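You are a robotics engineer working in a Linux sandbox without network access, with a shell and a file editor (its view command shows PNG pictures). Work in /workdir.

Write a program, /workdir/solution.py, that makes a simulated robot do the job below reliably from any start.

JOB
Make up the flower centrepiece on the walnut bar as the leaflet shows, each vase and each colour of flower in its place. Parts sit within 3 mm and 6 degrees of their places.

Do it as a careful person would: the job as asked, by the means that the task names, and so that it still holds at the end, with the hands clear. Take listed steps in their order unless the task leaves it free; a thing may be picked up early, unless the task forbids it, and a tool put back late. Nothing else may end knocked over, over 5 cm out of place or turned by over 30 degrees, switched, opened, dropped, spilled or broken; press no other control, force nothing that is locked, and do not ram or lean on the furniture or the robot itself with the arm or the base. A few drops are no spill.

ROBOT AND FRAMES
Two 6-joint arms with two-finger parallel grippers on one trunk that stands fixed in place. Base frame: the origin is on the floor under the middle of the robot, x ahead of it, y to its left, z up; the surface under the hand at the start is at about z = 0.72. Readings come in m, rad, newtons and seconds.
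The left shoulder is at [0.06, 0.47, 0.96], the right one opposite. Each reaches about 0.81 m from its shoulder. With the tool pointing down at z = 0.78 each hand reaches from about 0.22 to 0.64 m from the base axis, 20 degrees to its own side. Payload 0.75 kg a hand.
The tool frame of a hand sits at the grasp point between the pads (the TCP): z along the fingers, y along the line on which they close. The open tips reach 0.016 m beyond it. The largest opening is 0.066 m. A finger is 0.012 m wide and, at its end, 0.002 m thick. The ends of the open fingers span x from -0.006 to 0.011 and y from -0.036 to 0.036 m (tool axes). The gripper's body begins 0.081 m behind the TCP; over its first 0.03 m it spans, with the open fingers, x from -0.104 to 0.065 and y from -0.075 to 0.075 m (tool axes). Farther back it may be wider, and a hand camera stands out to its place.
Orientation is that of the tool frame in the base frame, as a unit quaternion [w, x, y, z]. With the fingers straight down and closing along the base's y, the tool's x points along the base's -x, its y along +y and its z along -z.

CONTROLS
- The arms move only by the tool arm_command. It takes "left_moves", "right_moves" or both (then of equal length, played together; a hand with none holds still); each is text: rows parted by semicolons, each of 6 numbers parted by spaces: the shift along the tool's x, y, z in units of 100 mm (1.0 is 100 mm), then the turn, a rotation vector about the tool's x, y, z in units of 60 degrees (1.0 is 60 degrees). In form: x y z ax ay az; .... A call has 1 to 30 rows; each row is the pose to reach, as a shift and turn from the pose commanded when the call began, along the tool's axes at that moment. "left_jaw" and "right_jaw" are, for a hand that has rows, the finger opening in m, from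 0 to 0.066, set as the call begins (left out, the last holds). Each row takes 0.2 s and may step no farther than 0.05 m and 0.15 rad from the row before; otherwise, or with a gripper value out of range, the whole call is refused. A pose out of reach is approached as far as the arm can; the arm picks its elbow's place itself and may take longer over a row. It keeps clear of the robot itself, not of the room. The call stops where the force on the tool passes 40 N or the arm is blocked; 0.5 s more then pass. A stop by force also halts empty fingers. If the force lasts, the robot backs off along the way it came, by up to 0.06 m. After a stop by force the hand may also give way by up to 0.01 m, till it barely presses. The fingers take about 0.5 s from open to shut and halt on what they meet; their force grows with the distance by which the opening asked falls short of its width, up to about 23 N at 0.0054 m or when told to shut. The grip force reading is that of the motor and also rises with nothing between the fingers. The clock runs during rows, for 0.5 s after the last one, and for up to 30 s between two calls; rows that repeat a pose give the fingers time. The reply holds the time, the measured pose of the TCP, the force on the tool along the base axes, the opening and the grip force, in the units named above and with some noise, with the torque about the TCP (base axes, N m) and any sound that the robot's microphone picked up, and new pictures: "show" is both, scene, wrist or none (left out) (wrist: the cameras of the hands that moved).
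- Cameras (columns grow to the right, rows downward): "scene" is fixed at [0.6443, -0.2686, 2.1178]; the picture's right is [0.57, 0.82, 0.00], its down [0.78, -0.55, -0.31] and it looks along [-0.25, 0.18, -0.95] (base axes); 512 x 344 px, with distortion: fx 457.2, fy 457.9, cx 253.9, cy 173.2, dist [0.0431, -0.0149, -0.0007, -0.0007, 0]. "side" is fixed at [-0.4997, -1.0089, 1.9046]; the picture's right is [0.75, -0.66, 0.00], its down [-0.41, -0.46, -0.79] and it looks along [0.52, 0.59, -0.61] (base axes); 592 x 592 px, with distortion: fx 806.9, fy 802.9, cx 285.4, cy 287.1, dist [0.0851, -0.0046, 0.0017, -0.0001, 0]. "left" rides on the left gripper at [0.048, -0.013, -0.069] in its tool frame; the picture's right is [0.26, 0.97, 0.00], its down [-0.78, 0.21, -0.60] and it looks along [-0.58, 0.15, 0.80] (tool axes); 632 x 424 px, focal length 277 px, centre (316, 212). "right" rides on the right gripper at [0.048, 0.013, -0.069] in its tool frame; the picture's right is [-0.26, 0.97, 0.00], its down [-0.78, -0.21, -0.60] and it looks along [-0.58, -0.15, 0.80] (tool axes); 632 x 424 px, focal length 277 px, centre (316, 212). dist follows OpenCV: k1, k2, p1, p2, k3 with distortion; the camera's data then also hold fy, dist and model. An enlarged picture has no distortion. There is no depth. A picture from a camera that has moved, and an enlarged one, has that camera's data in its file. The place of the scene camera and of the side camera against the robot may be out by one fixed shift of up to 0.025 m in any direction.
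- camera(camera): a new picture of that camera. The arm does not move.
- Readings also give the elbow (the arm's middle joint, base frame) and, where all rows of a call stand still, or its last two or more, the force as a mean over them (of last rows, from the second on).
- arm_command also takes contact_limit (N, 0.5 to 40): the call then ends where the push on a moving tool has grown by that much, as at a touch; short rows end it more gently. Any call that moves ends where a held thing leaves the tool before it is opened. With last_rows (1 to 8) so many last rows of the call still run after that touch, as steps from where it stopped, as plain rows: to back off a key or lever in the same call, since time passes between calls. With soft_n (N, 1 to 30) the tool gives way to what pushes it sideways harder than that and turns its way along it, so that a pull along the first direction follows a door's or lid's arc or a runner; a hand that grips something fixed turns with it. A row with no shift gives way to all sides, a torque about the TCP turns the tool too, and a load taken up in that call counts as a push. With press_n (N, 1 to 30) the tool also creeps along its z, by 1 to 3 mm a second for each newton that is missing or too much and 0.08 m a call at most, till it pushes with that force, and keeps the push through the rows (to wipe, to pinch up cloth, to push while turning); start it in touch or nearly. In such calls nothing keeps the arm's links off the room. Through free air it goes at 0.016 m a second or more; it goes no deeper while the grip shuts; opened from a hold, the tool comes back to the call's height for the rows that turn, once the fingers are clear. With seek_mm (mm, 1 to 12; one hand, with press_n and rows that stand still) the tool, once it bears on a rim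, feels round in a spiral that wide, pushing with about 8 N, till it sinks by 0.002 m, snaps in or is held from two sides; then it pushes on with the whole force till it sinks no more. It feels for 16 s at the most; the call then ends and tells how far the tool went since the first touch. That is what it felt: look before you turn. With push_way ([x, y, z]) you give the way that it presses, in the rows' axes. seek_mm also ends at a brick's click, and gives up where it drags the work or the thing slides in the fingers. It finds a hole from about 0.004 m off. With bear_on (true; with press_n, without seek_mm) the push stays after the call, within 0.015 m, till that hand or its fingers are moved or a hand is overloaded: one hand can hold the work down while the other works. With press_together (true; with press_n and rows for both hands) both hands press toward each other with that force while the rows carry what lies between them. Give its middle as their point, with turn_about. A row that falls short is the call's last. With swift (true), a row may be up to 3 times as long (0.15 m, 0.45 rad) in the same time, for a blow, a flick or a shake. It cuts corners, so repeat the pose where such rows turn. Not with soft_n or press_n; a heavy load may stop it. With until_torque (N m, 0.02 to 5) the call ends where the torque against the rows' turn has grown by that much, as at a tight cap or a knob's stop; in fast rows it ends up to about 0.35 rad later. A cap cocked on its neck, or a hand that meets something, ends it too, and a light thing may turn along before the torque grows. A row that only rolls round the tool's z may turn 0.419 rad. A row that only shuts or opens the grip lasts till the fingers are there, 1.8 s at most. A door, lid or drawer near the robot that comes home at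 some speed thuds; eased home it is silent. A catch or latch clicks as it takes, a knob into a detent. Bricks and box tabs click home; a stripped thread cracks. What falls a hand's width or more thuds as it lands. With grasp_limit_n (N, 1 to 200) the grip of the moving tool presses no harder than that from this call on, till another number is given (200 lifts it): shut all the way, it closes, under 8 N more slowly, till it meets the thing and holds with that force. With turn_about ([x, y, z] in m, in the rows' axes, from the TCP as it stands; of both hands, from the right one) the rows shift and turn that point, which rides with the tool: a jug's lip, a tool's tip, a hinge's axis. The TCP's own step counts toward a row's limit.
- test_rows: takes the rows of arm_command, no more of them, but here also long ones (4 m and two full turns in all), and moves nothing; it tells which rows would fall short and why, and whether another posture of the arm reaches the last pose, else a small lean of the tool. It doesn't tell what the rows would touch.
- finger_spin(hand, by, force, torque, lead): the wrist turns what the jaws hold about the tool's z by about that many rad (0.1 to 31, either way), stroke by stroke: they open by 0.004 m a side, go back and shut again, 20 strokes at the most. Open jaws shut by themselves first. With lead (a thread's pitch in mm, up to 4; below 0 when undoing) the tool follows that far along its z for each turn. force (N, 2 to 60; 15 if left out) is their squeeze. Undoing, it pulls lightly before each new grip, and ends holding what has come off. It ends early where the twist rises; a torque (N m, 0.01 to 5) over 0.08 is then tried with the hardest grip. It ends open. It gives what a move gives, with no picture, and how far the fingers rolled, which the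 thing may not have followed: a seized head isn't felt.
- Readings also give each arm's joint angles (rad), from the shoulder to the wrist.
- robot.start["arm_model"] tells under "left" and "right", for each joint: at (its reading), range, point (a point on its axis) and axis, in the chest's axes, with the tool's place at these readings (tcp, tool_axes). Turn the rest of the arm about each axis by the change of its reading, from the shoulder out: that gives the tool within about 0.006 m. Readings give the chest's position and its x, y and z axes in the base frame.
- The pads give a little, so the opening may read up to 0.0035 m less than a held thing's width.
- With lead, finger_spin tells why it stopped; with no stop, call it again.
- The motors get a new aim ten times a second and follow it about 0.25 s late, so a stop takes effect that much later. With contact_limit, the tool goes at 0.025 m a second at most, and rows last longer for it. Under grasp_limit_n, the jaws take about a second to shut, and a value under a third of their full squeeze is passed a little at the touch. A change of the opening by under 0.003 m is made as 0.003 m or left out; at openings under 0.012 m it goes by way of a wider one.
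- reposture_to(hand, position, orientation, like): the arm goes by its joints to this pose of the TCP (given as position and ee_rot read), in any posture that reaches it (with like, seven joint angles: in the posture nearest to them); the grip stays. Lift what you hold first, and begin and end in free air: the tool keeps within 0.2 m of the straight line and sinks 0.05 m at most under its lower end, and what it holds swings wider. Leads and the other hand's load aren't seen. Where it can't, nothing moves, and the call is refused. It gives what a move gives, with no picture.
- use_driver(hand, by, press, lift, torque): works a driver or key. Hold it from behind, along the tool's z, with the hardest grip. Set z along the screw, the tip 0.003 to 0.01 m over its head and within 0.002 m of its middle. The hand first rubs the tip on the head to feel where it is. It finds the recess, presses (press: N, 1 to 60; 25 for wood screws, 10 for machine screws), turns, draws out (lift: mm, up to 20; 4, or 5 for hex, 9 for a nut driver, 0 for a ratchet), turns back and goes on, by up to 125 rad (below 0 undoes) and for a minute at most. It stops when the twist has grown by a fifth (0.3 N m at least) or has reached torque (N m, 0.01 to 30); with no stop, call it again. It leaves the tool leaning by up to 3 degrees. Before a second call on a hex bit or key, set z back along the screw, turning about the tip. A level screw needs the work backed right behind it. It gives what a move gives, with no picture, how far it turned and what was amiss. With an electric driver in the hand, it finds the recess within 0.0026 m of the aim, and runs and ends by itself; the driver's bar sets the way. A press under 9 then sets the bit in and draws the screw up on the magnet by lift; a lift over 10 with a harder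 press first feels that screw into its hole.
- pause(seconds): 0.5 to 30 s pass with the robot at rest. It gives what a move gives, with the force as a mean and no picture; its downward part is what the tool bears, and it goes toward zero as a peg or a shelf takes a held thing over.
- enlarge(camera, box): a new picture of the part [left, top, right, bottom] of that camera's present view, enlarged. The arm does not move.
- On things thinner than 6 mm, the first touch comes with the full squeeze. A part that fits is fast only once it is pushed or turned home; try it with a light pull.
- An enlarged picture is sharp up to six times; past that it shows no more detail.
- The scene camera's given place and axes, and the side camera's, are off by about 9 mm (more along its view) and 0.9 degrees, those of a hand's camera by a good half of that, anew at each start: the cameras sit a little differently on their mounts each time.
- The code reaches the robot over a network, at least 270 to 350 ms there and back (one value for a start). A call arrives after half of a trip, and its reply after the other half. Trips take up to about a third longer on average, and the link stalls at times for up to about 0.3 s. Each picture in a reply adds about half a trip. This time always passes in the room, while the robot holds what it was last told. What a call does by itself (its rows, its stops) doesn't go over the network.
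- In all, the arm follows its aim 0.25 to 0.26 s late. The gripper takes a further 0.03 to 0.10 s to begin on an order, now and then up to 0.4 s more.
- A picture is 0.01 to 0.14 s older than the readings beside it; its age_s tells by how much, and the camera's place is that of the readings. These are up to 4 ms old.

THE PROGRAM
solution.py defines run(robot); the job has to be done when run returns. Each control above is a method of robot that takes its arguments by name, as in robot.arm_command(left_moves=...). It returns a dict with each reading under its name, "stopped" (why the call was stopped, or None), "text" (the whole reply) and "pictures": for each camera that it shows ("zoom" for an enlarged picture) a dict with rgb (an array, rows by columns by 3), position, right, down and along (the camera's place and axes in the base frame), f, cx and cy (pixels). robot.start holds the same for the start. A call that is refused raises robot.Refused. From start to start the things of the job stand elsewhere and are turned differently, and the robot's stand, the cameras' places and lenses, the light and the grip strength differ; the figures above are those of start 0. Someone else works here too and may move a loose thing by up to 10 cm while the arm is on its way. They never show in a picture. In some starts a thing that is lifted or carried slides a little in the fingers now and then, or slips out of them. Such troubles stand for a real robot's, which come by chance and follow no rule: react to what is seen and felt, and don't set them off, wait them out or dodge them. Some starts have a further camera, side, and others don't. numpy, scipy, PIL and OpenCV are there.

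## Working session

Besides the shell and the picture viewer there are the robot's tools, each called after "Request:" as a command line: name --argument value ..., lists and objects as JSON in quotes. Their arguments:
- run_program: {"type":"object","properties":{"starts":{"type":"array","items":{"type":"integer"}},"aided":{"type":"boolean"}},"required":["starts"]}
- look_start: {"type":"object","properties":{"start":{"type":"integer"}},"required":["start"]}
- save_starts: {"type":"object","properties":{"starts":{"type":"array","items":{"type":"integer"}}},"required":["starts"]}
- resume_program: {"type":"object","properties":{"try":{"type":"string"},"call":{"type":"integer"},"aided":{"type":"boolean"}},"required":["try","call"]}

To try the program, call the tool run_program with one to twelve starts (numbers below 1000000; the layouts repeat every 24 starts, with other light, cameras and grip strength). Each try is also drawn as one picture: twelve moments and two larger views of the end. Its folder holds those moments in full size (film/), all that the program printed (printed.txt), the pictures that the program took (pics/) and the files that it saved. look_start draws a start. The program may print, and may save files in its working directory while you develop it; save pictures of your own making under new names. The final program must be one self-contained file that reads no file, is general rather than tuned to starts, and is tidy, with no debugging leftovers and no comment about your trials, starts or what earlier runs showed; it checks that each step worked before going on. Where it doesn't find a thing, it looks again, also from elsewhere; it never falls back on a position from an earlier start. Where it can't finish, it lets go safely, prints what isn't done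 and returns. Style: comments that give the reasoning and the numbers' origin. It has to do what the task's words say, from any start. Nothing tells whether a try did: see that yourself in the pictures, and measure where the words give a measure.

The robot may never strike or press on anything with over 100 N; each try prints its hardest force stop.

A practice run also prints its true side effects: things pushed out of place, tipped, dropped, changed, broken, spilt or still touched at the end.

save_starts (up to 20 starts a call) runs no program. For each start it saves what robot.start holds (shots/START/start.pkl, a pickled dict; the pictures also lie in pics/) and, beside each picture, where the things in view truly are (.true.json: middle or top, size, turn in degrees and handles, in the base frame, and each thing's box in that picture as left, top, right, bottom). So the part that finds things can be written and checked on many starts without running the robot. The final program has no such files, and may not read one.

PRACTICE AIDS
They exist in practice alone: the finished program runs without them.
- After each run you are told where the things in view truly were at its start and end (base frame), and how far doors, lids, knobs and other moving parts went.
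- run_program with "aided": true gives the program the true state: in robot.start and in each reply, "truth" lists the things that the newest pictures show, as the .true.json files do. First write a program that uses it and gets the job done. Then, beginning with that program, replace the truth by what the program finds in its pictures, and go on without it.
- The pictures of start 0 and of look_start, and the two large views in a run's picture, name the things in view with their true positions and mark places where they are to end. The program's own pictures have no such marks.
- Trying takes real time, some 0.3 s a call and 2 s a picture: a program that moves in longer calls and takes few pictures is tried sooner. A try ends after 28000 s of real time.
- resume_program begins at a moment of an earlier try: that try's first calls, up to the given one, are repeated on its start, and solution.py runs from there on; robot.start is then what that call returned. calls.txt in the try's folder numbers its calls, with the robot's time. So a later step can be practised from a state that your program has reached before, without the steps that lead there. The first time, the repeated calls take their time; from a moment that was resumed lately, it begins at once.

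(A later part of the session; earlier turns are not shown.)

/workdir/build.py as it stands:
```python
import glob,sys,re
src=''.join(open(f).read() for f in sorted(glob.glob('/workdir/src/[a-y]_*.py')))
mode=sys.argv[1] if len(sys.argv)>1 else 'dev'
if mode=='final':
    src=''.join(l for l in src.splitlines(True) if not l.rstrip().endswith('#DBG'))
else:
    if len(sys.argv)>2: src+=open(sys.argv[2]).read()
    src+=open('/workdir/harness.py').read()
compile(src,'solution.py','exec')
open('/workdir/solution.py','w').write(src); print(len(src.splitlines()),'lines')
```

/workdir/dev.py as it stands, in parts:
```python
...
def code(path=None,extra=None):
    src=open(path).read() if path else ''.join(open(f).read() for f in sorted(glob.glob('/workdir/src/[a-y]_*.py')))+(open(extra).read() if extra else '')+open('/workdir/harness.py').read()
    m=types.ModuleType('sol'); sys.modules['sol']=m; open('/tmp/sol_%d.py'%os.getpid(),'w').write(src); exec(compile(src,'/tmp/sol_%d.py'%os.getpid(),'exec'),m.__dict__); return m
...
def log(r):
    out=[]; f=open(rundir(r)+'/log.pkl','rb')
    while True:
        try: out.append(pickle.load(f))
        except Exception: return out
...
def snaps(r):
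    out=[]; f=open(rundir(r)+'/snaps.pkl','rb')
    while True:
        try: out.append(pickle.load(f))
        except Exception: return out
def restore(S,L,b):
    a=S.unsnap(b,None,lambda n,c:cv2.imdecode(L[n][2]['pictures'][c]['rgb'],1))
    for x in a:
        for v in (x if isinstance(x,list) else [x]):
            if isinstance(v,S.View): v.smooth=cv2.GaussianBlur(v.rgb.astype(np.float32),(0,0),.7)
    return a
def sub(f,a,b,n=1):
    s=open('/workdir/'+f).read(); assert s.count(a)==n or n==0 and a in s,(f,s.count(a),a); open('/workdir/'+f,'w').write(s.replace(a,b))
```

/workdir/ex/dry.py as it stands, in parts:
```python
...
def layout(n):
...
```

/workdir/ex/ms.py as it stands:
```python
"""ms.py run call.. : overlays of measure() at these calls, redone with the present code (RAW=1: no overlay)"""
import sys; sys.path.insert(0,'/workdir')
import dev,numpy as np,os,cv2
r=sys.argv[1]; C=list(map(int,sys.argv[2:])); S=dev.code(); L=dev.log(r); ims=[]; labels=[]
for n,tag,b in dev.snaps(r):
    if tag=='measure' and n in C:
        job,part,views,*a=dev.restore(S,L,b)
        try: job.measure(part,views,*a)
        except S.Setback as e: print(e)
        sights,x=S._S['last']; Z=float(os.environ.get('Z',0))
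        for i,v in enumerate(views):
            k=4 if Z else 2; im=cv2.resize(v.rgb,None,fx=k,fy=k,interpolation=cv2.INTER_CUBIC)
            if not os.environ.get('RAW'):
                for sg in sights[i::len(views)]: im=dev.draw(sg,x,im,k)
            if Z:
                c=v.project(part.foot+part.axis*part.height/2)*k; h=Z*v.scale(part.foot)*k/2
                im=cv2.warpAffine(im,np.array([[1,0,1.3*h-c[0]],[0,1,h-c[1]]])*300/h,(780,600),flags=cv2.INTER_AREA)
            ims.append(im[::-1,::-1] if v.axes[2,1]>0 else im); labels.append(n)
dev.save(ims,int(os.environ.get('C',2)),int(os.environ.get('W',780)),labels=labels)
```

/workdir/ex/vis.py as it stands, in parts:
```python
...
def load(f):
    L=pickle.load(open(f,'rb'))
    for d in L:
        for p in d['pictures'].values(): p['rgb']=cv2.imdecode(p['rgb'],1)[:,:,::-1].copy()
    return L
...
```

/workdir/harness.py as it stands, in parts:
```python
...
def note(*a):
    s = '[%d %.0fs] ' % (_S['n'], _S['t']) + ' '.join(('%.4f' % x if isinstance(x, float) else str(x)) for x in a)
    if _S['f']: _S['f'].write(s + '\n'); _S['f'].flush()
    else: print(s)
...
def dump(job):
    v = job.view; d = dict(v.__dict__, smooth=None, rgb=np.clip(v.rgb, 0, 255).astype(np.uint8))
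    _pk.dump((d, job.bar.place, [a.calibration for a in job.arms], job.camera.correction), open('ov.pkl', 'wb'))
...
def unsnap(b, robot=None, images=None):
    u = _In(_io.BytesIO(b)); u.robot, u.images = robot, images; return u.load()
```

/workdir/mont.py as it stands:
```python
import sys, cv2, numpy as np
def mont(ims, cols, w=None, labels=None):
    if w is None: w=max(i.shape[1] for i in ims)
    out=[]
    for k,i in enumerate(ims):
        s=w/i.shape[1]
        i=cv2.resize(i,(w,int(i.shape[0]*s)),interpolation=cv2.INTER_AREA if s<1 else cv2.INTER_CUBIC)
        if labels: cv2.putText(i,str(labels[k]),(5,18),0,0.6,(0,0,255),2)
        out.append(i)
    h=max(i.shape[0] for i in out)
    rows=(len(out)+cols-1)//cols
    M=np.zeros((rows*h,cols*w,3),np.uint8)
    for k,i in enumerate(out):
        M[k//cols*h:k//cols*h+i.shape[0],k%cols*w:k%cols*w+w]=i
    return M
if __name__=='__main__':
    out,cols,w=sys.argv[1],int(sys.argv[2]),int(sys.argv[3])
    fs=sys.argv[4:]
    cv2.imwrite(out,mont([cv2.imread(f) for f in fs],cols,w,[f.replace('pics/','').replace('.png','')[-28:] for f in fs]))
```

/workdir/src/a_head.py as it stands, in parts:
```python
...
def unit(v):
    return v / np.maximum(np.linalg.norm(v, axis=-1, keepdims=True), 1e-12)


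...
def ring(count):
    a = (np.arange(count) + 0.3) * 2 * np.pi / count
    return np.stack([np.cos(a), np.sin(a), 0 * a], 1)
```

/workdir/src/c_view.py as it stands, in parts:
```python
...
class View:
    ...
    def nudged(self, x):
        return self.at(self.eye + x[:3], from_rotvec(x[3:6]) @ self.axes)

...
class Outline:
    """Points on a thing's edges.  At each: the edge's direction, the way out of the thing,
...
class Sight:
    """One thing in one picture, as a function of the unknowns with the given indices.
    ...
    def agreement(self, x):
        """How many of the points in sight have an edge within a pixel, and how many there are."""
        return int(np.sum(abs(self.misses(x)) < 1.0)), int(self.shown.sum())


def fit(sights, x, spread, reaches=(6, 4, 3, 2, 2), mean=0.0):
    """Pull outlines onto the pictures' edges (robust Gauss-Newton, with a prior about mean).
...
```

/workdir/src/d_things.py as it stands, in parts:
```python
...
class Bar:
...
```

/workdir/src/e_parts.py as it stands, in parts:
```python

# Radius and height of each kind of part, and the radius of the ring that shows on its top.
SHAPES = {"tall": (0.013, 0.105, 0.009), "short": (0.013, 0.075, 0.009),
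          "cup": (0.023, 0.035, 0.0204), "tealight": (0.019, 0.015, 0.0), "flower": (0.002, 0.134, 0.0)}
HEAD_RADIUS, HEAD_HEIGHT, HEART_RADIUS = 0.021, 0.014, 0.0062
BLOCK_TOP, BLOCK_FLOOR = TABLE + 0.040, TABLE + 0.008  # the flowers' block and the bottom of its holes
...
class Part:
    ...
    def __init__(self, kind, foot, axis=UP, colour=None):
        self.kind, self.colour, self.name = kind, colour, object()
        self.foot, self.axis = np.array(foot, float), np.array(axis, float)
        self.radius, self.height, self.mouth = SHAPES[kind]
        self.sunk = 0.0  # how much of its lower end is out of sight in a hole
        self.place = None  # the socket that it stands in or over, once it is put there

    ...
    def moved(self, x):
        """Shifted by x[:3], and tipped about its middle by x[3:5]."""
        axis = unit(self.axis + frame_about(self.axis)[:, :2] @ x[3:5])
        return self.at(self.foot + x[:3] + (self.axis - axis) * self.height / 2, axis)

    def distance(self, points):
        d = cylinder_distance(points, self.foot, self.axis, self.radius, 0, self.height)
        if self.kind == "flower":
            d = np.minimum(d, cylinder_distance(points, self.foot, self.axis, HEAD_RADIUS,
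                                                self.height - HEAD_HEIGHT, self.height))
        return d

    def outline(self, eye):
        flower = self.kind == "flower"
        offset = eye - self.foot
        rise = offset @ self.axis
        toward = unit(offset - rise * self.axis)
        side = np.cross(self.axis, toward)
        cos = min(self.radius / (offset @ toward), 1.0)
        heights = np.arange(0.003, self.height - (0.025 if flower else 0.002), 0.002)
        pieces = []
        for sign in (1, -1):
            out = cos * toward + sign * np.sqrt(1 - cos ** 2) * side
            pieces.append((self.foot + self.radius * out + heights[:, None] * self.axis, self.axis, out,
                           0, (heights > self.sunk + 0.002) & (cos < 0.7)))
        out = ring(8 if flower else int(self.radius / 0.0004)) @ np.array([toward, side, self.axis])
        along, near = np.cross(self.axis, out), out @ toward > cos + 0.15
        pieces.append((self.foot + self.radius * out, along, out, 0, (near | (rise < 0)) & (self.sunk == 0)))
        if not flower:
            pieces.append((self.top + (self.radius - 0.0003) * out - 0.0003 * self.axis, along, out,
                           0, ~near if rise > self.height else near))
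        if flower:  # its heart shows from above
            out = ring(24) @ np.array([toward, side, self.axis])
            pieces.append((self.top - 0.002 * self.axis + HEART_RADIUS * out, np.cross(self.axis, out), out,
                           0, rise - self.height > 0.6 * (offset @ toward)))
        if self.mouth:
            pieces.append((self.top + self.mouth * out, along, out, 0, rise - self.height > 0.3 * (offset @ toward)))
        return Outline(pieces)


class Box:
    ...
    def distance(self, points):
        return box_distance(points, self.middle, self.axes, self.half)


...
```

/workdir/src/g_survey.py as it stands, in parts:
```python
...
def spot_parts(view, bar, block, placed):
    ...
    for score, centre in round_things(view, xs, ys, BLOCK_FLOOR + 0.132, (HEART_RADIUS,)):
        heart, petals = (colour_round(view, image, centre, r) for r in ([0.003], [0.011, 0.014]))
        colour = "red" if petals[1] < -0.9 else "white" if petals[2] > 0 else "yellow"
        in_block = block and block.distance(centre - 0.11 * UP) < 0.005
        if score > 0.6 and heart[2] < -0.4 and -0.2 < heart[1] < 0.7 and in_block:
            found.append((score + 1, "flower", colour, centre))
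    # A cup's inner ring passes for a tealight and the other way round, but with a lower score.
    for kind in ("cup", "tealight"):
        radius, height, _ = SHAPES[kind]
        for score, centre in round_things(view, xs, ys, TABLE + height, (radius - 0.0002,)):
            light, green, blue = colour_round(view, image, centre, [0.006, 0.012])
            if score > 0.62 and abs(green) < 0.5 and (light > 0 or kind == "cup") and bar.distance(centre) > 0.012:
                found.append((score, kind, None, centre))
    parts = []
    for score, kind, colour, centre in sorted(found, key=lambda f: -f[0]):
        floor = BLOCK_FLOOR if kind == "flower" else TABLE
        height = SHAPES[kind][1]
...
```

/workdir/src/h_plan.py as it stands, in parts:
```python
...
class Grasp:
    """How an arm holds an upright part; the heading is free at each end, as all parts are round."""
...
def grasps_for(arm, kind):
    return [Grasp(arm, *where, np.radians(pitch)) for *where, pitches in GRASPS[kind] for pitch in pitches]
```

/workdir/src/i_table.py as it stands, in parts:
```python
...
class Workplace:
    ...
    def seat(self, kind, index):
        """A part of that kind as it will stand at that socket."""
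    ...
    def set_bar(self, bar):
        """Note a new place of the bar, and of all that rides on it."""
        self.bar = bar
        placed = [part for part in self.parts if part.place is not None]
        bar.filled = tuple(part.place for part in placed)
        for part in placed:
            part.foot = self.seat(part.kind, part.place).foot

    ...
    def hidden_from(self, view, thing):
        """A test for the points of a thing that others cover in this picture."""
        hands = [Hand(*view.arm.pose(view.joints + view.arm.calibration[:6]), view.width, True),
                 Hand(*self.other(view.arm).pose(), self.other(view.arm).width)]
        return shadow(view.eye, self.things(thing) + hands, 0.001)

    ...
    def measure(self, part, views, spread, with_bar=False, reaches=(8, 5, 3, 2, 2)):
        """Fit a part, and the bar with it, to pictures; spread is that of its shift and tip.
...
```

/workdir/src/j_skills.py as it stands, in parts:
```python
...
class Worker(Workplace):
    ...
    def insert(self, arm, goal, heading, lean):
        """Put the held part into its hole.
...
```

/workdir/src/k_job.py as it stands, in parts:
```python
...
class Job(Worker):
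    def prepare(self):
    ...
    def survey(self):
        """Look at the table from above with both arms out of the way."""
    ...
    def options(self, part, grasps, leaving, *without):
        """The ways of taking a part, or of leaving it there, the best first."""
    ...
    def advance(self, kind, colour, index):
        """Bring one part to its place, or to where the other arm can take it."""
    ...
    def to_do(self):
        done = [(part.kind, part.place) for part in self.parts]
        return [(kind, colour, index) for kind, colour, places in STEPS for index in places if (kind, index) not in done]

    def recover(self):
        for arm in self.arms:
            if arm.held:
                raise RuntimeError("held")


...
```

View /workdir/v/m.png

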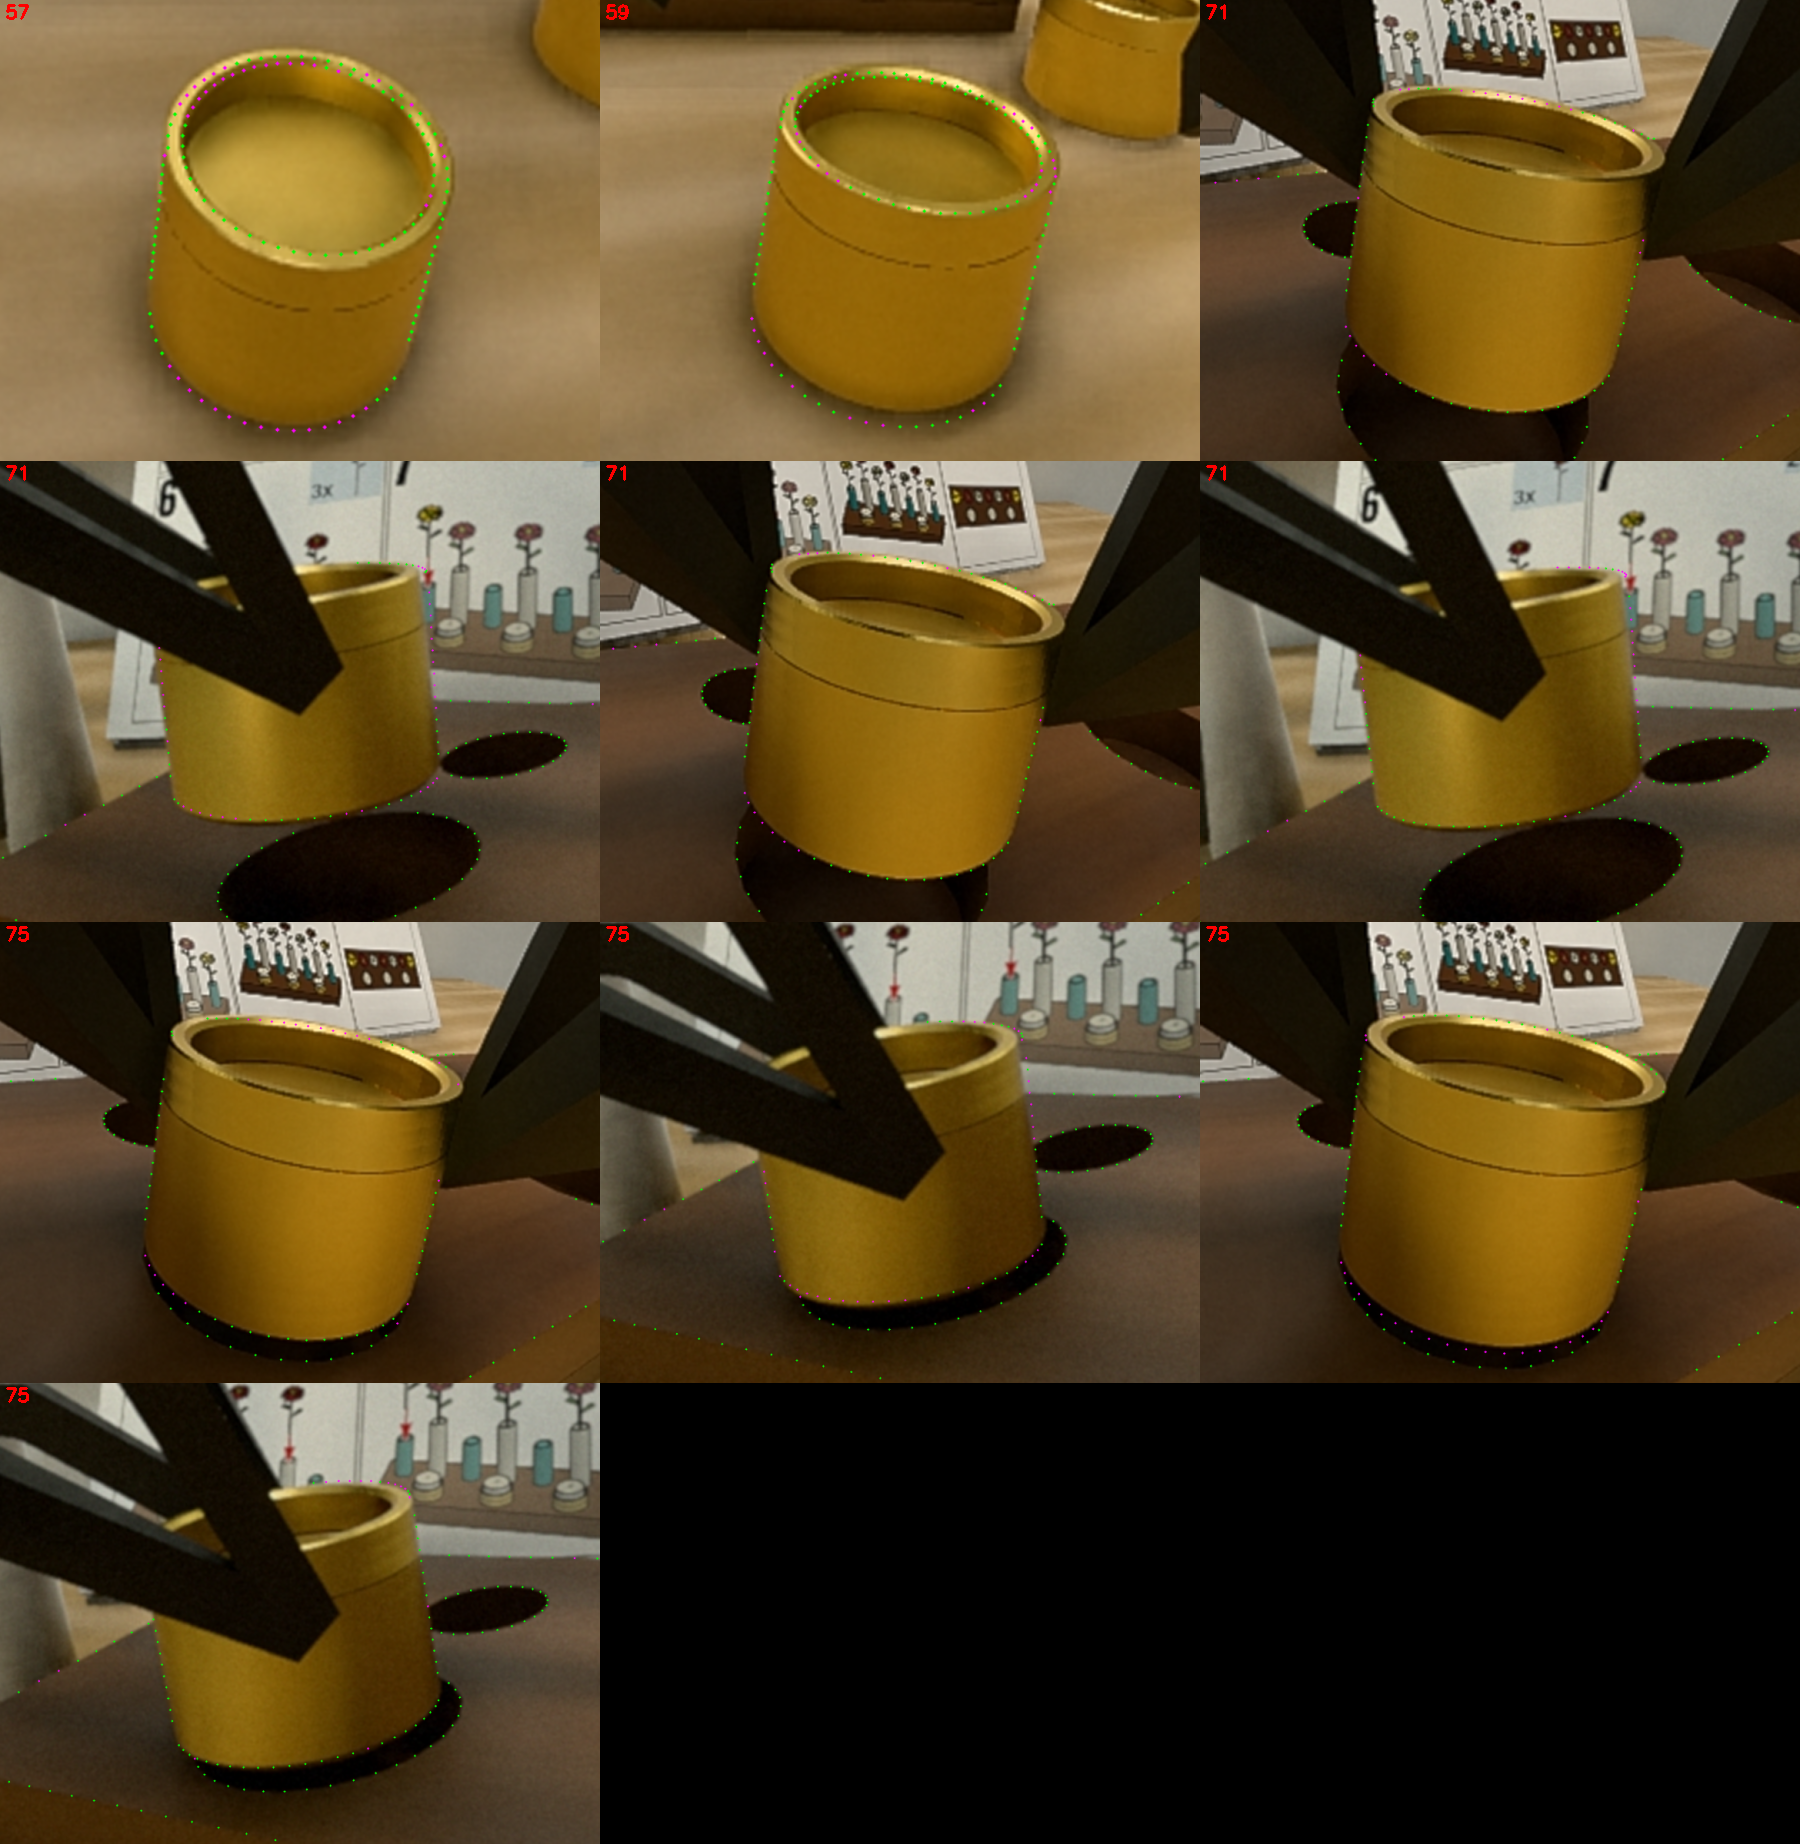

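```bash
cd /workdir && cat > ex/dim.py <<'E'
"""dim.py kind runs..: fit the part's dimensions to measure snapshots"""
import sys; sys.path.insert(0,'/workdir')
import dev,numpy as np,glob,copy
S=dev.code(); S.note=lambda *a:None; kind=sys.argv[1]; unit=S.unit
class P(S.Part):
    def outline(s,eye):
        r,h,bb,bt,m,bn=s.d
        off=eye-s.foot; rise=off@s.axis; tw=unit(off-rise*s.axis); side=np.cross(s.axis,tw); cos=min(r/(off@tw),1.)
        hs=np.arange(.003,s.height-.002,.002); pc=[]
        for sg in (1,-1):
            out=cos*tw+sg*np.sqrt(1-cos**2)*side; pc.append((s.foot+r*out+hs[:,None]*s.axis,s.axis,out,0,hs>s.sunk+.002))
        out=S.ring(60)@np.array([tw,side,s.axis]); al=np.cross(s.axis,out); near=out@tw>cos+.15
        pc.append((s.foot+(r-bb)*out+bb*s.axis,al,out,0,near&(s.sunk==0)))
        top=s.foot+h*s.axis
        pc.append((top+(r-bt)*out-bt*s.axis,al,out,0,~near if rise>h else near))
        if kind=='tealight': pc.append((top+(r-bn)*out,al,out,-1,near&(rise-h>.2*(off@tw))))
        else: pc.append((top+m*out,al,out,0,rise-h>.3*(off@tw)))
        return S.Outline(pc)
r,h,m=S.SHAPES[kind]; d0=np.array([r,h,.0003,.0003,m,.0003]); res=[]
if len(sys.argv)>3: d0=np.array(eval(sys.argv[3]))/1e3
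for run in sorted(glob.glob('/workdir/runs/%s*'%sys.argv[2])):
    run=run.split('/')[-1]; L=dev.log(run)
    for n,tag,b in dev.snaps(run):
        if tag!='measure' or S.unsnap(b)[1].kind!=kind: continue
        job,part,views,spread,wb,reaches=dev.restore(S,L,b)
        if len(views)<2 or part.sunk or not wb: continue
        part,_=job.measure(part,views,spread,wb,reaches)
        def mk(x):
            p=part.moved(x[:5]); p.__class__=P; p.d=d0+x[8:14]; return p
        sights=[]
        for i,v in enumerate(views):
            k=list(range(14+6*i,20+6*i))
            sights.append(S.Sight(lambda x,v=v,k=k:(v.nudged(x[k]),mk(x)),[0,1,2,3,4]+list(range(8,14))+k,job.hidden_from(v,part)))
            sights.append(S.Sight(lambda x,v=v,k=k:(v.nudged(x[k]),job.bar.moved(x[5:8])),[5,6,7]+k,job.hidden_from(v,job.bar)))
        sp=np.r_[spread,.002,.002,.004,[.0004,.001,.0002,.0002,.0005,.0003],([.0005]*3+[.002]*3)*2]
        x,C=S.fit(sights,np.zeros(26),sp,(8,6,4,3,2,2)); a=np.sum([s.agreement(x) for s in sights[::2]],0)
        res.append(np.r_[1e3*(d0+x[8:14]),a[0]/a[1]])
res=np.array(res); print(len(res),'r h bottom top mouth near share'); print(np.percentile(res,[20,50,80],axis=0).round(2))
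E
export OMP_NUM_THREADS=1; (python3 ex/dim.py cup 018 "[23,34,.3,.3,20.2,.3]" > /tmp/a.txt &  python3 ex/dim.py tealight 018 > /tmp/b.txt; wait); cat /tmp/a.txt /tmp/b.txt; python3 -c "
import json,glob
for f in glob.glob('/workdir/shots/0/pics/*scene.true.json'):
    d=json.load(open(f)); s=set()
    for t in (d if isinstance(d,list) else d['things']):
        if t['name'] not in s: s.add(t['name']); print(t)
" | cut -c1-250
```

```text
24 r h bottom top mouth near share
[[22.97 33.03  0.17  0.02 19.89  0.3   0.81]
 [23.   33.24  0.26  0.24 20.2   0.3   0.83]
 [23.06 34.04  0.32  0.35 20.37  0.3   0.85]]
24 r h bottom top mouth near share
[[19.13 16.21  0.13  0.08  0.    0.06  0.88]
 [19.19 16.33  0.18  0.14  0.    0.1   0.93]
 [19.24 16.43  0.21  0.17  0.    0.17  0.95]]
{'name': 'walnut bar', 'centre': [0.481, -0.035, 0.735], 'size': [0.37, 0.12, 0.03], 'yaw': -81.0, 'tilt': 0, 'foot_top_z': [0.72, 0.75], 'box': [219, 173, 333, 285]}
{'name': 'short bud vase', 'centre': [0.491, 0.335, 0.757], 'size': [0.026, 0.026, 0.075], 'yaw': -72.0, 'tilt': 0, 'foot_top_z': [0.72, 0.795], 'box': [368, 155, 382, 170]}
{'name': 'chrysanthemum', 'centre': [0.382, -0.33, 0.795], 'size': [0.042, 0.042, 0.134], 'yaw': -117.0, 'tilt': 3, 'foot_top_z': [0.727, 0.864], 'box': [162, 242, 178, 259]}
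{'name': 'tall bud vase', 'centre': [0.538, 0.391, 0.772], 'size': [0.026, 0.026, 0.105], 'yaw': -85.0, 'tilt': 0, 'foot_top_z': [0.72, 0.825], 'box': [391, 153, 409, 172]}
{'name': 'candle cup', 'centre': [0.28, 0.053, 0.737], 'size': [0.046, 0.046, 0.035], 'yaw': -61.0, 'tilt': 0, 'foot_top_z': [0.72, 0.755], 'box': [256, 152, 270, 169]}
```

```bash
cd /workdir && sed -i 's/\[.0004,.001,.0002,.0002,.0005,.0003\]/[.0004,.001,.0008,.0008,.0005,.0003]/' ex/dim.py; export OMP_NUM_THREADS=1; (python3 ex/dim.py cup 018 "[23,34,.8,.3,20.2,.3]" > /tmp/a.txt &  python3 ex/dim.py cup 018 "[23,33,.3,.1,20.2,.3]" > /tmp/b.txt; wait); cat /tmp/a.txt /tmp/b.txt; grep "measure cup" runs/018_start2/notes.txt | cut -c1-130 | head -7;  RAW=1 Z=0.06 C=2 W=780 python3 ex/ms.py 018_start2 $(grep "measure cup" runs/018_start2/notes.txt | sed -n '3p' | sed 's/^\[\([0-9]*\) .*/\1/')
```

```text
24 r h bottom top mouth near share
[[22.95 32.93  0.07 -0.15 19.92  0.3   0.8 ]
 [23.01 33.3   0.21  0.18 20.19  0.3   0.83]
 [23.06 34.05  0.39  0.48 20.2   0.3   0.86]]
24 r h bottom top mouth near share
[[22.95 32.59 -0.02 -0.14 19.96  0.3   0.8 ]
 [23.02 32.97  0.1   0.26 20.2   0.3   0.84]
 [23.05 33.63  0.27  0.85 20.2   0.3   0.87]]
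[54 135s] measure cup [[108, 144]] [ 0.1  0.1 -0.1  0.5  0.9]
[56 140s] measure cup [[108, 144]] [ 0.5  0.5  0.1 -0.1  0.4]
[69 167s] measure cup [[62, 129], [30, 64], [136, 144], [177, 182]] [  0.3   0.4  -0.2 -29.5  14.1  -0.8  -0.1  -1. ]
[69 167s] measure cup [[93, 129], [50, 65], [134, 141], [178, 183]] [  0.5  -0.1  -0.5   7.6 -21.5  -0.1   0.   -0.1]
[73 176s] measure cup [[105, 129], [52, 62], [140, 142], [153, 159]] [ 0.1  0.2 -0.1 -2.8  4.3  0.1  0.3 -0.2]
[78 186s] measure cup [[70, 99], [30, 35], [122, 140], [126, 141]] [  0.2  -0.3  -0.4 -30.2  16.3   0.3  -0.2  -0.7]
[83 194s] measure cup [[86, 104], [87, 102], [234, 249], [160, 166]] [  1.    0.2   0.4 -14.    1.3   0.3  -0.2  -0.3]
[0 0s] measure cup [[62, 129], [30, 64], [136, 144], [177, 182]] [  0.3   0.4  -0.2 -29.5  14.1  -0.8  -0.1  -1. ]
[0 0s] measure cup [[93, 129], [50, 65], [134, 141], [178, 183]] [  0.5  -0.1  -0.5   7.6 -21.5  -0.1   0.   -0.1]
```

View /workdir/v/m.png

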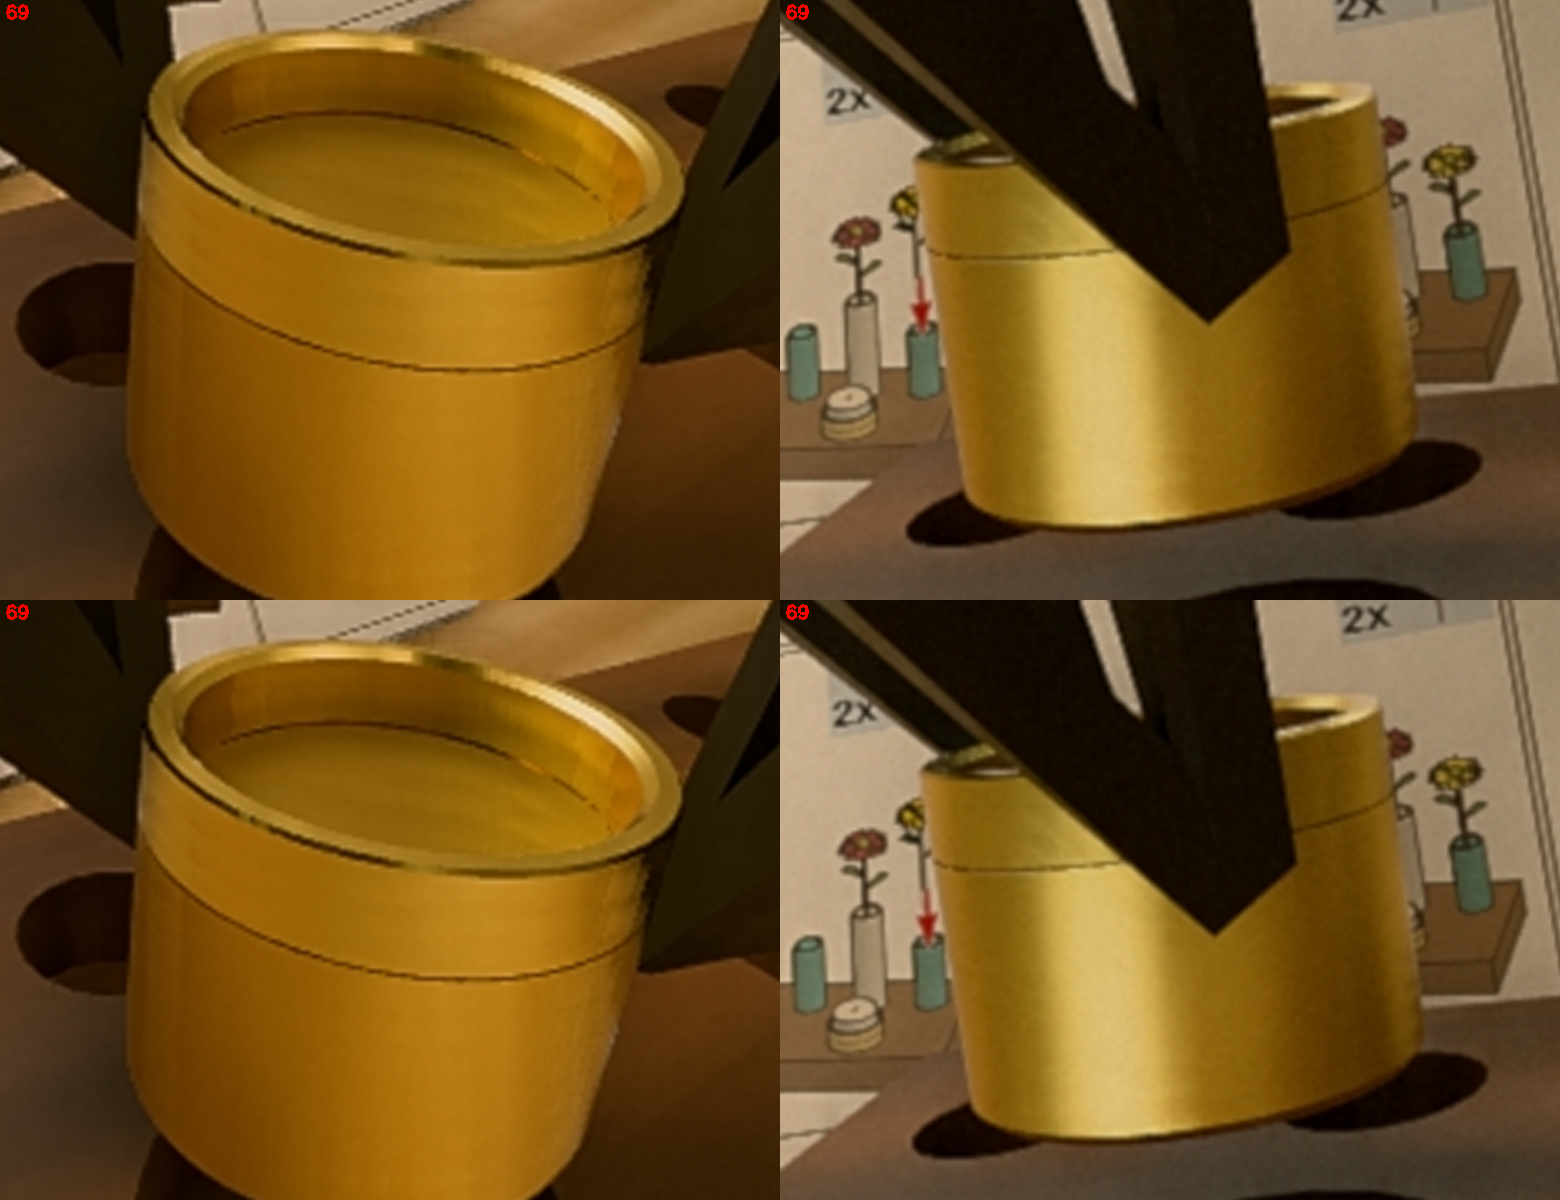

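```bash
cd /workdir && python3 - <<'E'
from dev import sub
sub('src/e_parts.py','''# Radius and height of each kind of part, and the radius of the ring that shows on its top.
SHAPES = {"tall": (0.013, 0.105, 0.009), "short": (0.013, 0.075, 0.009),
          "cup": (0.023, 0.035, 0.0204), "tealight": (0.019, 0.015, 0.0), "flower": (0.002, 0.134, 0.0)}
''','''# Each kind of part as fitted to pictures from two sides: its radius, its height, the radius of
# its mouth, and the height of the chamfer round its foot.
SHAPES = {"tall": (0.013, 0.105, 0.009, 0.0), "short": (0.013, 0.075, 0.009, 0.0),
          "cup": (0.023, 0.0347, 0.0202, 0.0017), "tealight": (0.0191, 0.0162, 0.0, 0.0),
          "flower": (0.002, 0.134, 0.0, 0.0)}
''')
sub('src/e_parts.py','self.radius, self.height, self.mouth = SHAPES[kind]','self.radius, self.height, self.mouth, self.chamfer = SHAPES[kind]')
sub('src/e_parts.py','''        pieces.append((self.foot + self.radius * out, along, out, 0, (near | (rise < 0)) & (self.sunk == 0)))
        if not flower:
            pieces.append((self.top + (self.radius - 0.0003) * out - 0.0003 * self.axis, along, out,
                           0, ~near if rise > self.height else near))
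''','''        pieces.append((self.foot + self.radius * out + self.chamfer * self.axis, along, out,
                       0, (near | (rise < 0)) & (self.sunk == 0)))
        if not flower:  # the near half of the top shows only where wax meets metal
            wax = self.kind == "tealight" and rise - self.height > 0.2 * (offset @ toward)
            pieces.append((self.top + (self.radius - 0.0002) * out - 0.0002 * self.axis, along, out,
                           0, ~near | wax if rise > self.height else near))
''')
sub('src/g_survey.py','radius, height, _ = SHAPES[kind]','radius, height = SHAPES[kind][:2]')
E
cat > ex/d3.py <<'E'
import sys; sys.path.insert(0,'/workdir'); sys.path.insert(0,'/workdir/ex')
import dry,numpy as np
S=dry.S
for n in map(int,sys.argv[1:]):
    J=dry.layout(n); b=J.bar.place.copy(); P=list(J.parts)
    front=min((J.bar.distance(p.foot+.01*S.UP)-p.radius) for p in P if ((p.foot-J.bar.top)@J.bar.axes)[1]<-.05 and abs(((p.foot-J.bar.top)@J.bar.axes)[0])<.2)
    print(n,b.round(3),'free in front %.3f'%front)
    for name,dx,G in [('now',0,None),('tips',0,1),('1cm',.01,None),('2cm',.02,None),('3cm',.03,None)]:
        J.parts=list(P); J.set_bar(S.Bar(b[0]-dx,b[1],b[2])); o=[]
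        for kind,col,idx in [s for s in J.to_do() if s[0]!='flower']:
            gs=[g for a in J.arms for g in S.grasps_for(a,kind)]
            if G and kind in('tall','short'):
                h=S.SHAPES[kind][1]; gs=[S.Grasp(a,h-d,.026,.010,np.radians(p)) for a in J.arms for d in(.008,.016,.03) for p in(50,56,62,68,74,80)]
            op=J.options(J.seat(kind,idx),gs,True)
            o.append('%s%d:'%(kind[:2],idx)+('%.2f%s'%(op[0].merit,'-'*(op[0].lean<0)) if op else '----'))
            J.parts.append(J.seat(kind,idx))
        print('  ',name,' '.join(o),flush=True)
E
export OMP_NUM_THREADS=1; (python3 ex/d3.py 1 7 > /tmp/a.txt & python3 ex/d3.py 22 > /tmp/b.txt; wait); cat /tmp/a.txt /tmp/b.txt; python3 - <<'E'
import json,glob
o=[]
for n in range(24):
    d=json.load(open(glob.glob(f'/workdir/shots/{n}/pics/*scene.true.json')[0])); d=d if isinstance(d,list) else d['things']
    b=[t for t in d if 'bar' in t['name']][0]; o.append((b['centre'][0],b['centre'][1],b['yaw'],n))
print(sorted(o)[::-1])
E
```

```text
1 [ 0.602 -0.075 -1.654] free in front 0.040
   now ta1:0.56 ta3:0.72 ta5:0.94 sh0:0.60 sh2:---- sh4:0.59 sh6:0.92 cu7:0.66 cu8:0.75 cu9:0.94 te7:0.31 te8:0.37 te9:0.55
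   tips ta1:0.62 ta3:0.77 ta5:0.96 sh0:0.62 sh2:0.22 sh4:0.69 sh6:0.78 cu7:0.66 cu8:0.75 cu9:0.94 te7:0.31 te8:0.37 te9:0.55
   1cm ta1:0.61 ta3:0.76 ta5:0.99 sh0:0.64 sh2:0.06- sh4:0.59 sh6:0.96 cu7:0.67 cu8:0.77 cu9:0.93 te7:0.32 te8:0.39 te9:0.58
   2cm ta1:0.65 ta3:0.79 ta5:1.04 sh0:0.68 sh2:0.20 sh4:0.63 sh6:0.99 cu7:0.69 cu8:0.81 cu9:0.94 te7:0.33 te8:0.41 te9:0.61
   3cm ta1:0.67 ta3:0.81 ta5:1.04 sh0:0.73 sh2:0.23- sh4:0.67 sh6:1.00 cu7:0.73 cu8:0.85 cu9:0.98 te7:0.34 te8:0.43 te9:0.62
7 [ 0.593 -0.027 -1.756] free in front 0.020
   now ta1:0.69 ta3:0.65 ta5:0.94 sh0:0.62 sh2:0.42 sh4:0.45 sh6:0.96 cu7:0.75 cu8:0.69 cu9:0.94 te7:0.37 te8:0.33 te9:0.51
   tips ta1:0.73 ta3:0.70 ta5:0.96 sh0:0.68 sh2:0.49 sh4:0.55 sh6:0.85 cu7:0.75 cu8:0.69 cu9:0.94 te7:0.37 te8:0.33 te9:0.51
   1cm ta1:0.72 ta3:0.69 ta5:0.95 sh0:0.62 sh2:0.46 sh4:0.50 sh6:0.98 cu7:0.78 cu8:0.71 cu9:0.94 te7:0.39 te8:0.34 te9:0.54
   2cm ta1:0.76 ta3:0.73 ta5:1.00 sh0:0.66 sh2:0.50 sh4:0.55 sh6:0.98 cu7:0.81 cu8:0.74 cu9:0.94 te7:0.41 te8:0.35 te9:0.56
   3cm ta1:0.78 ta3:0.76 ta5:1.04 sh0:0.69 sh2:0.54 sh4:0.59 sh6:0.95 cu7:0.85 cu8:0.75 cu9:0.94 te7:0.43 te8:0.36 te9:0.59
22 [ 0.633 -0.107 -1.772] free in front 0.077
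   now ta1:---- ta3:0.69 ta5:0.93 sh0:---- sh2:---- sh4:0.60 sh6:0.87 cu7:---- cu8:0.72 cu9:0.92 te7:---- te8:0.34 te9:0.54
   tips ta1:---- ta3:0.74 ta5:0.94 sh0:---- sh2:0.03- sh4:0.64 sh6:0.82 cu7:---- cu8:0.72 cu9:0.92 te7:---- te8:0.34 te9:0.54
   1cm ta1:---- ta3:0.73 ta5:0.97 sh0:---- sh2:---- sh4:0.61 sh6:0.88 cu7:0.28- cu8:0.74 cu9:0.94 te7:0.14- te8:0.37 te9:0.57
   2cm ta1:---- ta3:0.76 ta5:1.03 sh0:---- sh2:---- sh4:0.61 sh6:0.91 cu7:0.49 cu8:0.76 cu9:0.93 te7:0.23 te8:0.39 te9:0.60
   3cm ta1:0.30- ta3:0.80 ta5:1.04 sh0:0.41 sh2:0.07- sh4:0.61 sh6:0.94 cu7:0.52 cu8:0.81 cu9:0.96 te7:0.25 te8:0.41 te9:0.62
[(0.635, -0.1, -101.0, 22), (0.604, -0.077, -95.0, 1), (0.585, -0.029, -101.0, 7), (0.55, 0.026, -88.0, 9), (0.511, -0.028, -85.0, 4), (0.509, -0.049, -86.0, 17), (0.506, 0.02, -97.0, 15), (0.506, -0.015, -90.0, 23), (0.502, -0.041, -98.0, 12), (0.492, -0.057, -87.0, 3), (0.488, -0.03, -102.0, 8), (0.484, -0.026, -101.0, 14), (0.481, -0.015, -79.0, 16), (0.481, -0.033, -100.0, 11), (0.481, -0.035, -81.0, 0), (0.48, -0.052, -101.0, 13), (0.476, -0.04, -76.0, 21), (0.476, -0.046, -76.0, 18), (0.475, -0.014, -83.0, 6), (0.474, -0.015, -100.0, 10), (0.47, -0.028, -104.0, 2), (0.469, -0.026, -103.0, 5), (0.457, -0.043, -97.0, 19), (0.438, -0.023, -93.0, 20)]
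```

```bash
cd /workdir
cat > ex/t9.py <<'E'


def run(robot):
    job = Job(robot)
    job.prepare()
    dump(job)
    for step in [("tall", None, 1), ("short", None, 4), ("flower", "red", 1), ("flower", "white", 4)]:
        for _ in range(3):
            if step in job.to_do():
                try:
                    job.advance(*step)
                except Setback as e:
                    note("SETBACK", e)
                    job.recover()
                job.survey()
    r = robot.camera(camera="scene")
    note("truth", [t for t in r["truth"] if t["centre"][2] > 0.8 or t["tilt"] > 4])
E
python3 build.py dev ex/t9.py
```

```text
1782 lines
```

Request:
run_program --starts '[3,4,20]' --aided true

```text
start 3: the program ran to its end; ended at 628 s after 276 calls; force stops 0; side effects: none; picture: runs/019_start3/film.png
truly, at the start (base frame, m): walnut bar middle [0.492, -0.057, 0.735], turned -87.0 degrees; short bud vase middle [0.498, 0.377, 0.757], turned -110.0 degrees; chrysanthemum middle [0.384, -0.323, 0.795], turned -91.0 degrees; tall bud vase middle [0.616, 0.325, 0.772], turned -107.0 degrees; chrysanthemum middle [0.44, -0.382, 0.795], turned -91.0 degrees; short bud vase middle [0.417, 0.343, 0.757], turned -100.0 degrees; chrysanthemum middle [0.327, -0.323, 0.795], turned -91.0 degrees; tall bud vase middle [0.467, 0.263, 0.772], turned -74.0 degrees; chrysanthemum middle [0.326, -0.381, 0.795], turned -91.0 degrees; short bud vase middle [0.547, 0.313, 0.757], turned -89.0 degrees; chrysanthemum middle [0.497, -0.383, 0.795], turned -91.0 degrees; tall bud vase middle [0.525, 0.219, 0.772], turned -83.0 degrees; chrysanthemum middle [0.498, -0.325, 0.795], turned -91.0 degrees; short bud vase middle [0.398, 0.236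, 0.757], turned -83.0 degrees; chrysanthemum middle [0.383, -0.381, 0.795], turned -91.0 degrees; candle cup middle [0.383, 0.07, 0.737], turned -83.0 degrees
truly, at the end (base frame, m): walnut bar middle [0.492, -0.057, 0.735], turned -87.0 degrees; short bud vase middle [0.498, 0.377, 0.757], turned -110.0 degrees; chrysanthemum middle [0.384, -0.323, 0.795], turned -91.0 degrees; tall bud vase middle [0.616, 0.325, 0.772], turned -107.0 degrees; chrysanthemum middle [0.44, -0.382, 0.795], turned -91.0 degrees; short bud vase middle [0.417, 0.343, 0.757], turned -100.0 degrees; chrysanthemum middle [0.327, -0.323, 0.795], turned -91.0 degrees; tall bud vase middle [0.516, 0.049, 0.784], turned -134.0 degrees; chrysanthemum middle [0.326, -0.381, 0.795], turned -91.0 degrees; short bud vase middle [0.522, -0.107, 0.769], turned 20.0 degrees; chrysanthemum middle [0.523, -0.113, 0.811], turned -54.0 degrees; tall bud vase middle [0.525, 0.219, 0.772], turned -83.0 degrees; chrysanthemum middle [0.521, 0.047, 0.841], turned 15.0 degrees; short bud vase middle [0.398, 0.236, 0.757], turned -83.0 degrees; chrysanthemum middle [0.383, -0.381, 0.795], turned -91.0 degrees; candle cup middle [0.383, 0.07, 0.737], turned -83.0 degrees

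start 4: the program ran to its end; ended at 548 s after 248 calls; force stops 0; side effects: none; picture: runs/019_start4/film.png
truly, at the start (base frame, m): walnut bar middle [0.511, -0.028, 0.735], turned -85.0 degrees; short bud vase middle [0.459, 0.296, 0.757], turned -69.0 degrees; chrysanthemum middle [0.408, -0.334, 0.795], turned -116.0 degrees; tall bud vase middle [0.562, 0.338, 0.772], turned -80.0 degrees; chrysanthemum middle [0.435, -0.411, 0.795], turned -116.0 degrees; short bud vase middle [0.305, 0.362, 0.757], turned -57.0 degrees; chrysanthemum middle [0.357, -0.309, 0.795], turned -116.0 degrees; tall bud vase middle [0.562, 0.231, 0.772], turned -109.0 degrees; chrysanthemum middle [0.332, -0.361, 0.795], turned -116.0 degrees; short bud vase middle [0.511, 0.325, 0.757], turned -108.0 degrees; chrysanthemum middle [0.486, -0.435, 0.795], turned -116.0 degrees; tall bud vase middle [0.399, 0.235, 0.772], turned -76.0 degrees; chrysanthemum middle [0.511, -0.383, 0.795], turned -116.0 degrees; short bud vase middle [0.507, 0.205, 0.757], turned -74.0 degrees; chrysanthemum middle [0.383, -0.386, 0.795], turned -116.0 degrees; candle cup middle [0.297, 0.036, 0.737], turned -111.0 degrees
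truly, at the end (base frame, m): walnut bar middle [0.511, -0.028, 0.735], turned -85.0 degrees; short bud vase middle [0.459, 0.296, 0.757], turned -69.0 degrees; chrysanthemum middle [0.408, -0.334, 0.795], turned -116.0 degrees; tall bud vase middle [0.562, 0.338, 0.772], turned -80.0 degrees; chrysanthemum middle [0.435, -0.411, 0.795], turned -116.0 degrees; short bud vase middle [0.305, 0.362, 0.757], turned -57.0 degrees; chrysanthemum middle [0.357, -0.309, 0.795], turned -116.0 degrees; tall bud vase middle [0.529, 0.078, 0.784], turned -148.0 degrees; chrysanthemum middle [0.332, -0.361, 0.795], turned -116.0 degrees; short bud vase middle [0.511, 0.325, 0.757], turned -108.0 degrees; chrysanthemum middle [0.538, -0.076, 0.811], turned -51.0 degrees; tall bud vase middle [0.399, 0.235, 0.772], turned -76.0 degrees; chrysanthemum middle [0.524, 0.079, 0.841], turned 27.0 degrees; short bud vase middle [0.543, -0.078, 0.769], turned 160.0 degrees; chrysanthemum middle [0.383, -0.386, 0.795], turned -116.0 degrees; candle cup middle [0.297, 0.036, 0.737], turned -111.0 degrees

start 20: the program ran to its end; ended at 502 s after 229 calls; force stops 0; side effects: none; picture: runs/019_start20/film.png
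truly, at the start (base frame, m): walnut bar middle [0.438, -0.023, 0.735], turned -93.0 degrees; short bud vase middle [0.371, 0.274, 0.757], turned -67.0 degrees; chrysanthemum middle [0.352, -0.319, 0.795], turned -94.0 degrees; tall bud vase middle [0.597, 0.356, 0.772], turned -63.0 degrees; chrysanthemum middle [0.405, -0.381, 0.795], turned -94.0 degrees; short bud vase middle [0.469, 0.408, 0.757], turned -73.0 degrees; chrysanthemum middle [0.295, -0.316, 0.795], turned -94.0 degrees; tall bud vase middle [0.568, 0.307, 0.772], turned -78.0 degrees; chrysanthemum middle [0.292, -0.374, 0.795], turned -94.0 degrees; short bud vase middle [0.512, 0.287, 0.757], turned -97.0 degrees; chrysanthemum middle [0.462, -0.385, 0.795], turned -94.0 degrees; tall bud vase middle [0.539, 0.205, 0.772], turned -110.0 degrees; chrysanthemum middle [0.466, -0.327, 0.795], turned -94.0 degrees; short bud vase middle [0.464, 0.216, 0.757], turned -115.0 degrees; chrysanthemum middle [0.349, -0.377, 0.795], turned -94.0 degrees; candle cup middle [0.316, -0.001, 0.737], turned -98.0 degrees
truly, at the end (base frame, m): walnut bar middle [0.438, -0.024, 0.735], turned -93.0 degrees; short bud vase middle [0.371, 0.274, 0.757], turned -67.0 degrees; chrysanthemum middle [0.352, -0.319, 0.795], turned -94.0 degrees; tall bud vase middle [0.597, 0.356, 0.772], turned -63.0 degrees; chrysanthemum middle [0.405, -0.381, 0.795], turned -94.0 degrees; short bud vase middle [0.469, 0.408, 0.757], turned -73.0 degrees; chrysanthemum middle [0.295, -0.316, 0.795], turned -94.0 degrees; tall bud vase middle [0.568, 0.307, 0.772], turned -78.0 degrees; chrysanthemum middle [0.292, -0.374, 0.795], turned -94.0 degrees; short bud vase middle [0.463, -0.076, 0.769], turned -87.0 degrees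; chrysanthemum middle [0.465, -0.071, 0.811], turned -45.0 degrees; tall bud vase middle [0.47, 0.079, 0.784], turned -123.0 degrees; chrysanthemum middle [0.473, 0.084, 0.841], turned 17.0 degrees; short bud vase middle [0.464, 0.216, 0.757], turned -115.0 degrees; chrysanthemum middle [0.349, -0.377, 0.795], turned -94.0 degrees; candle cup middle [0.316, -0.001, 0.737], turned -98.0 degrees
```

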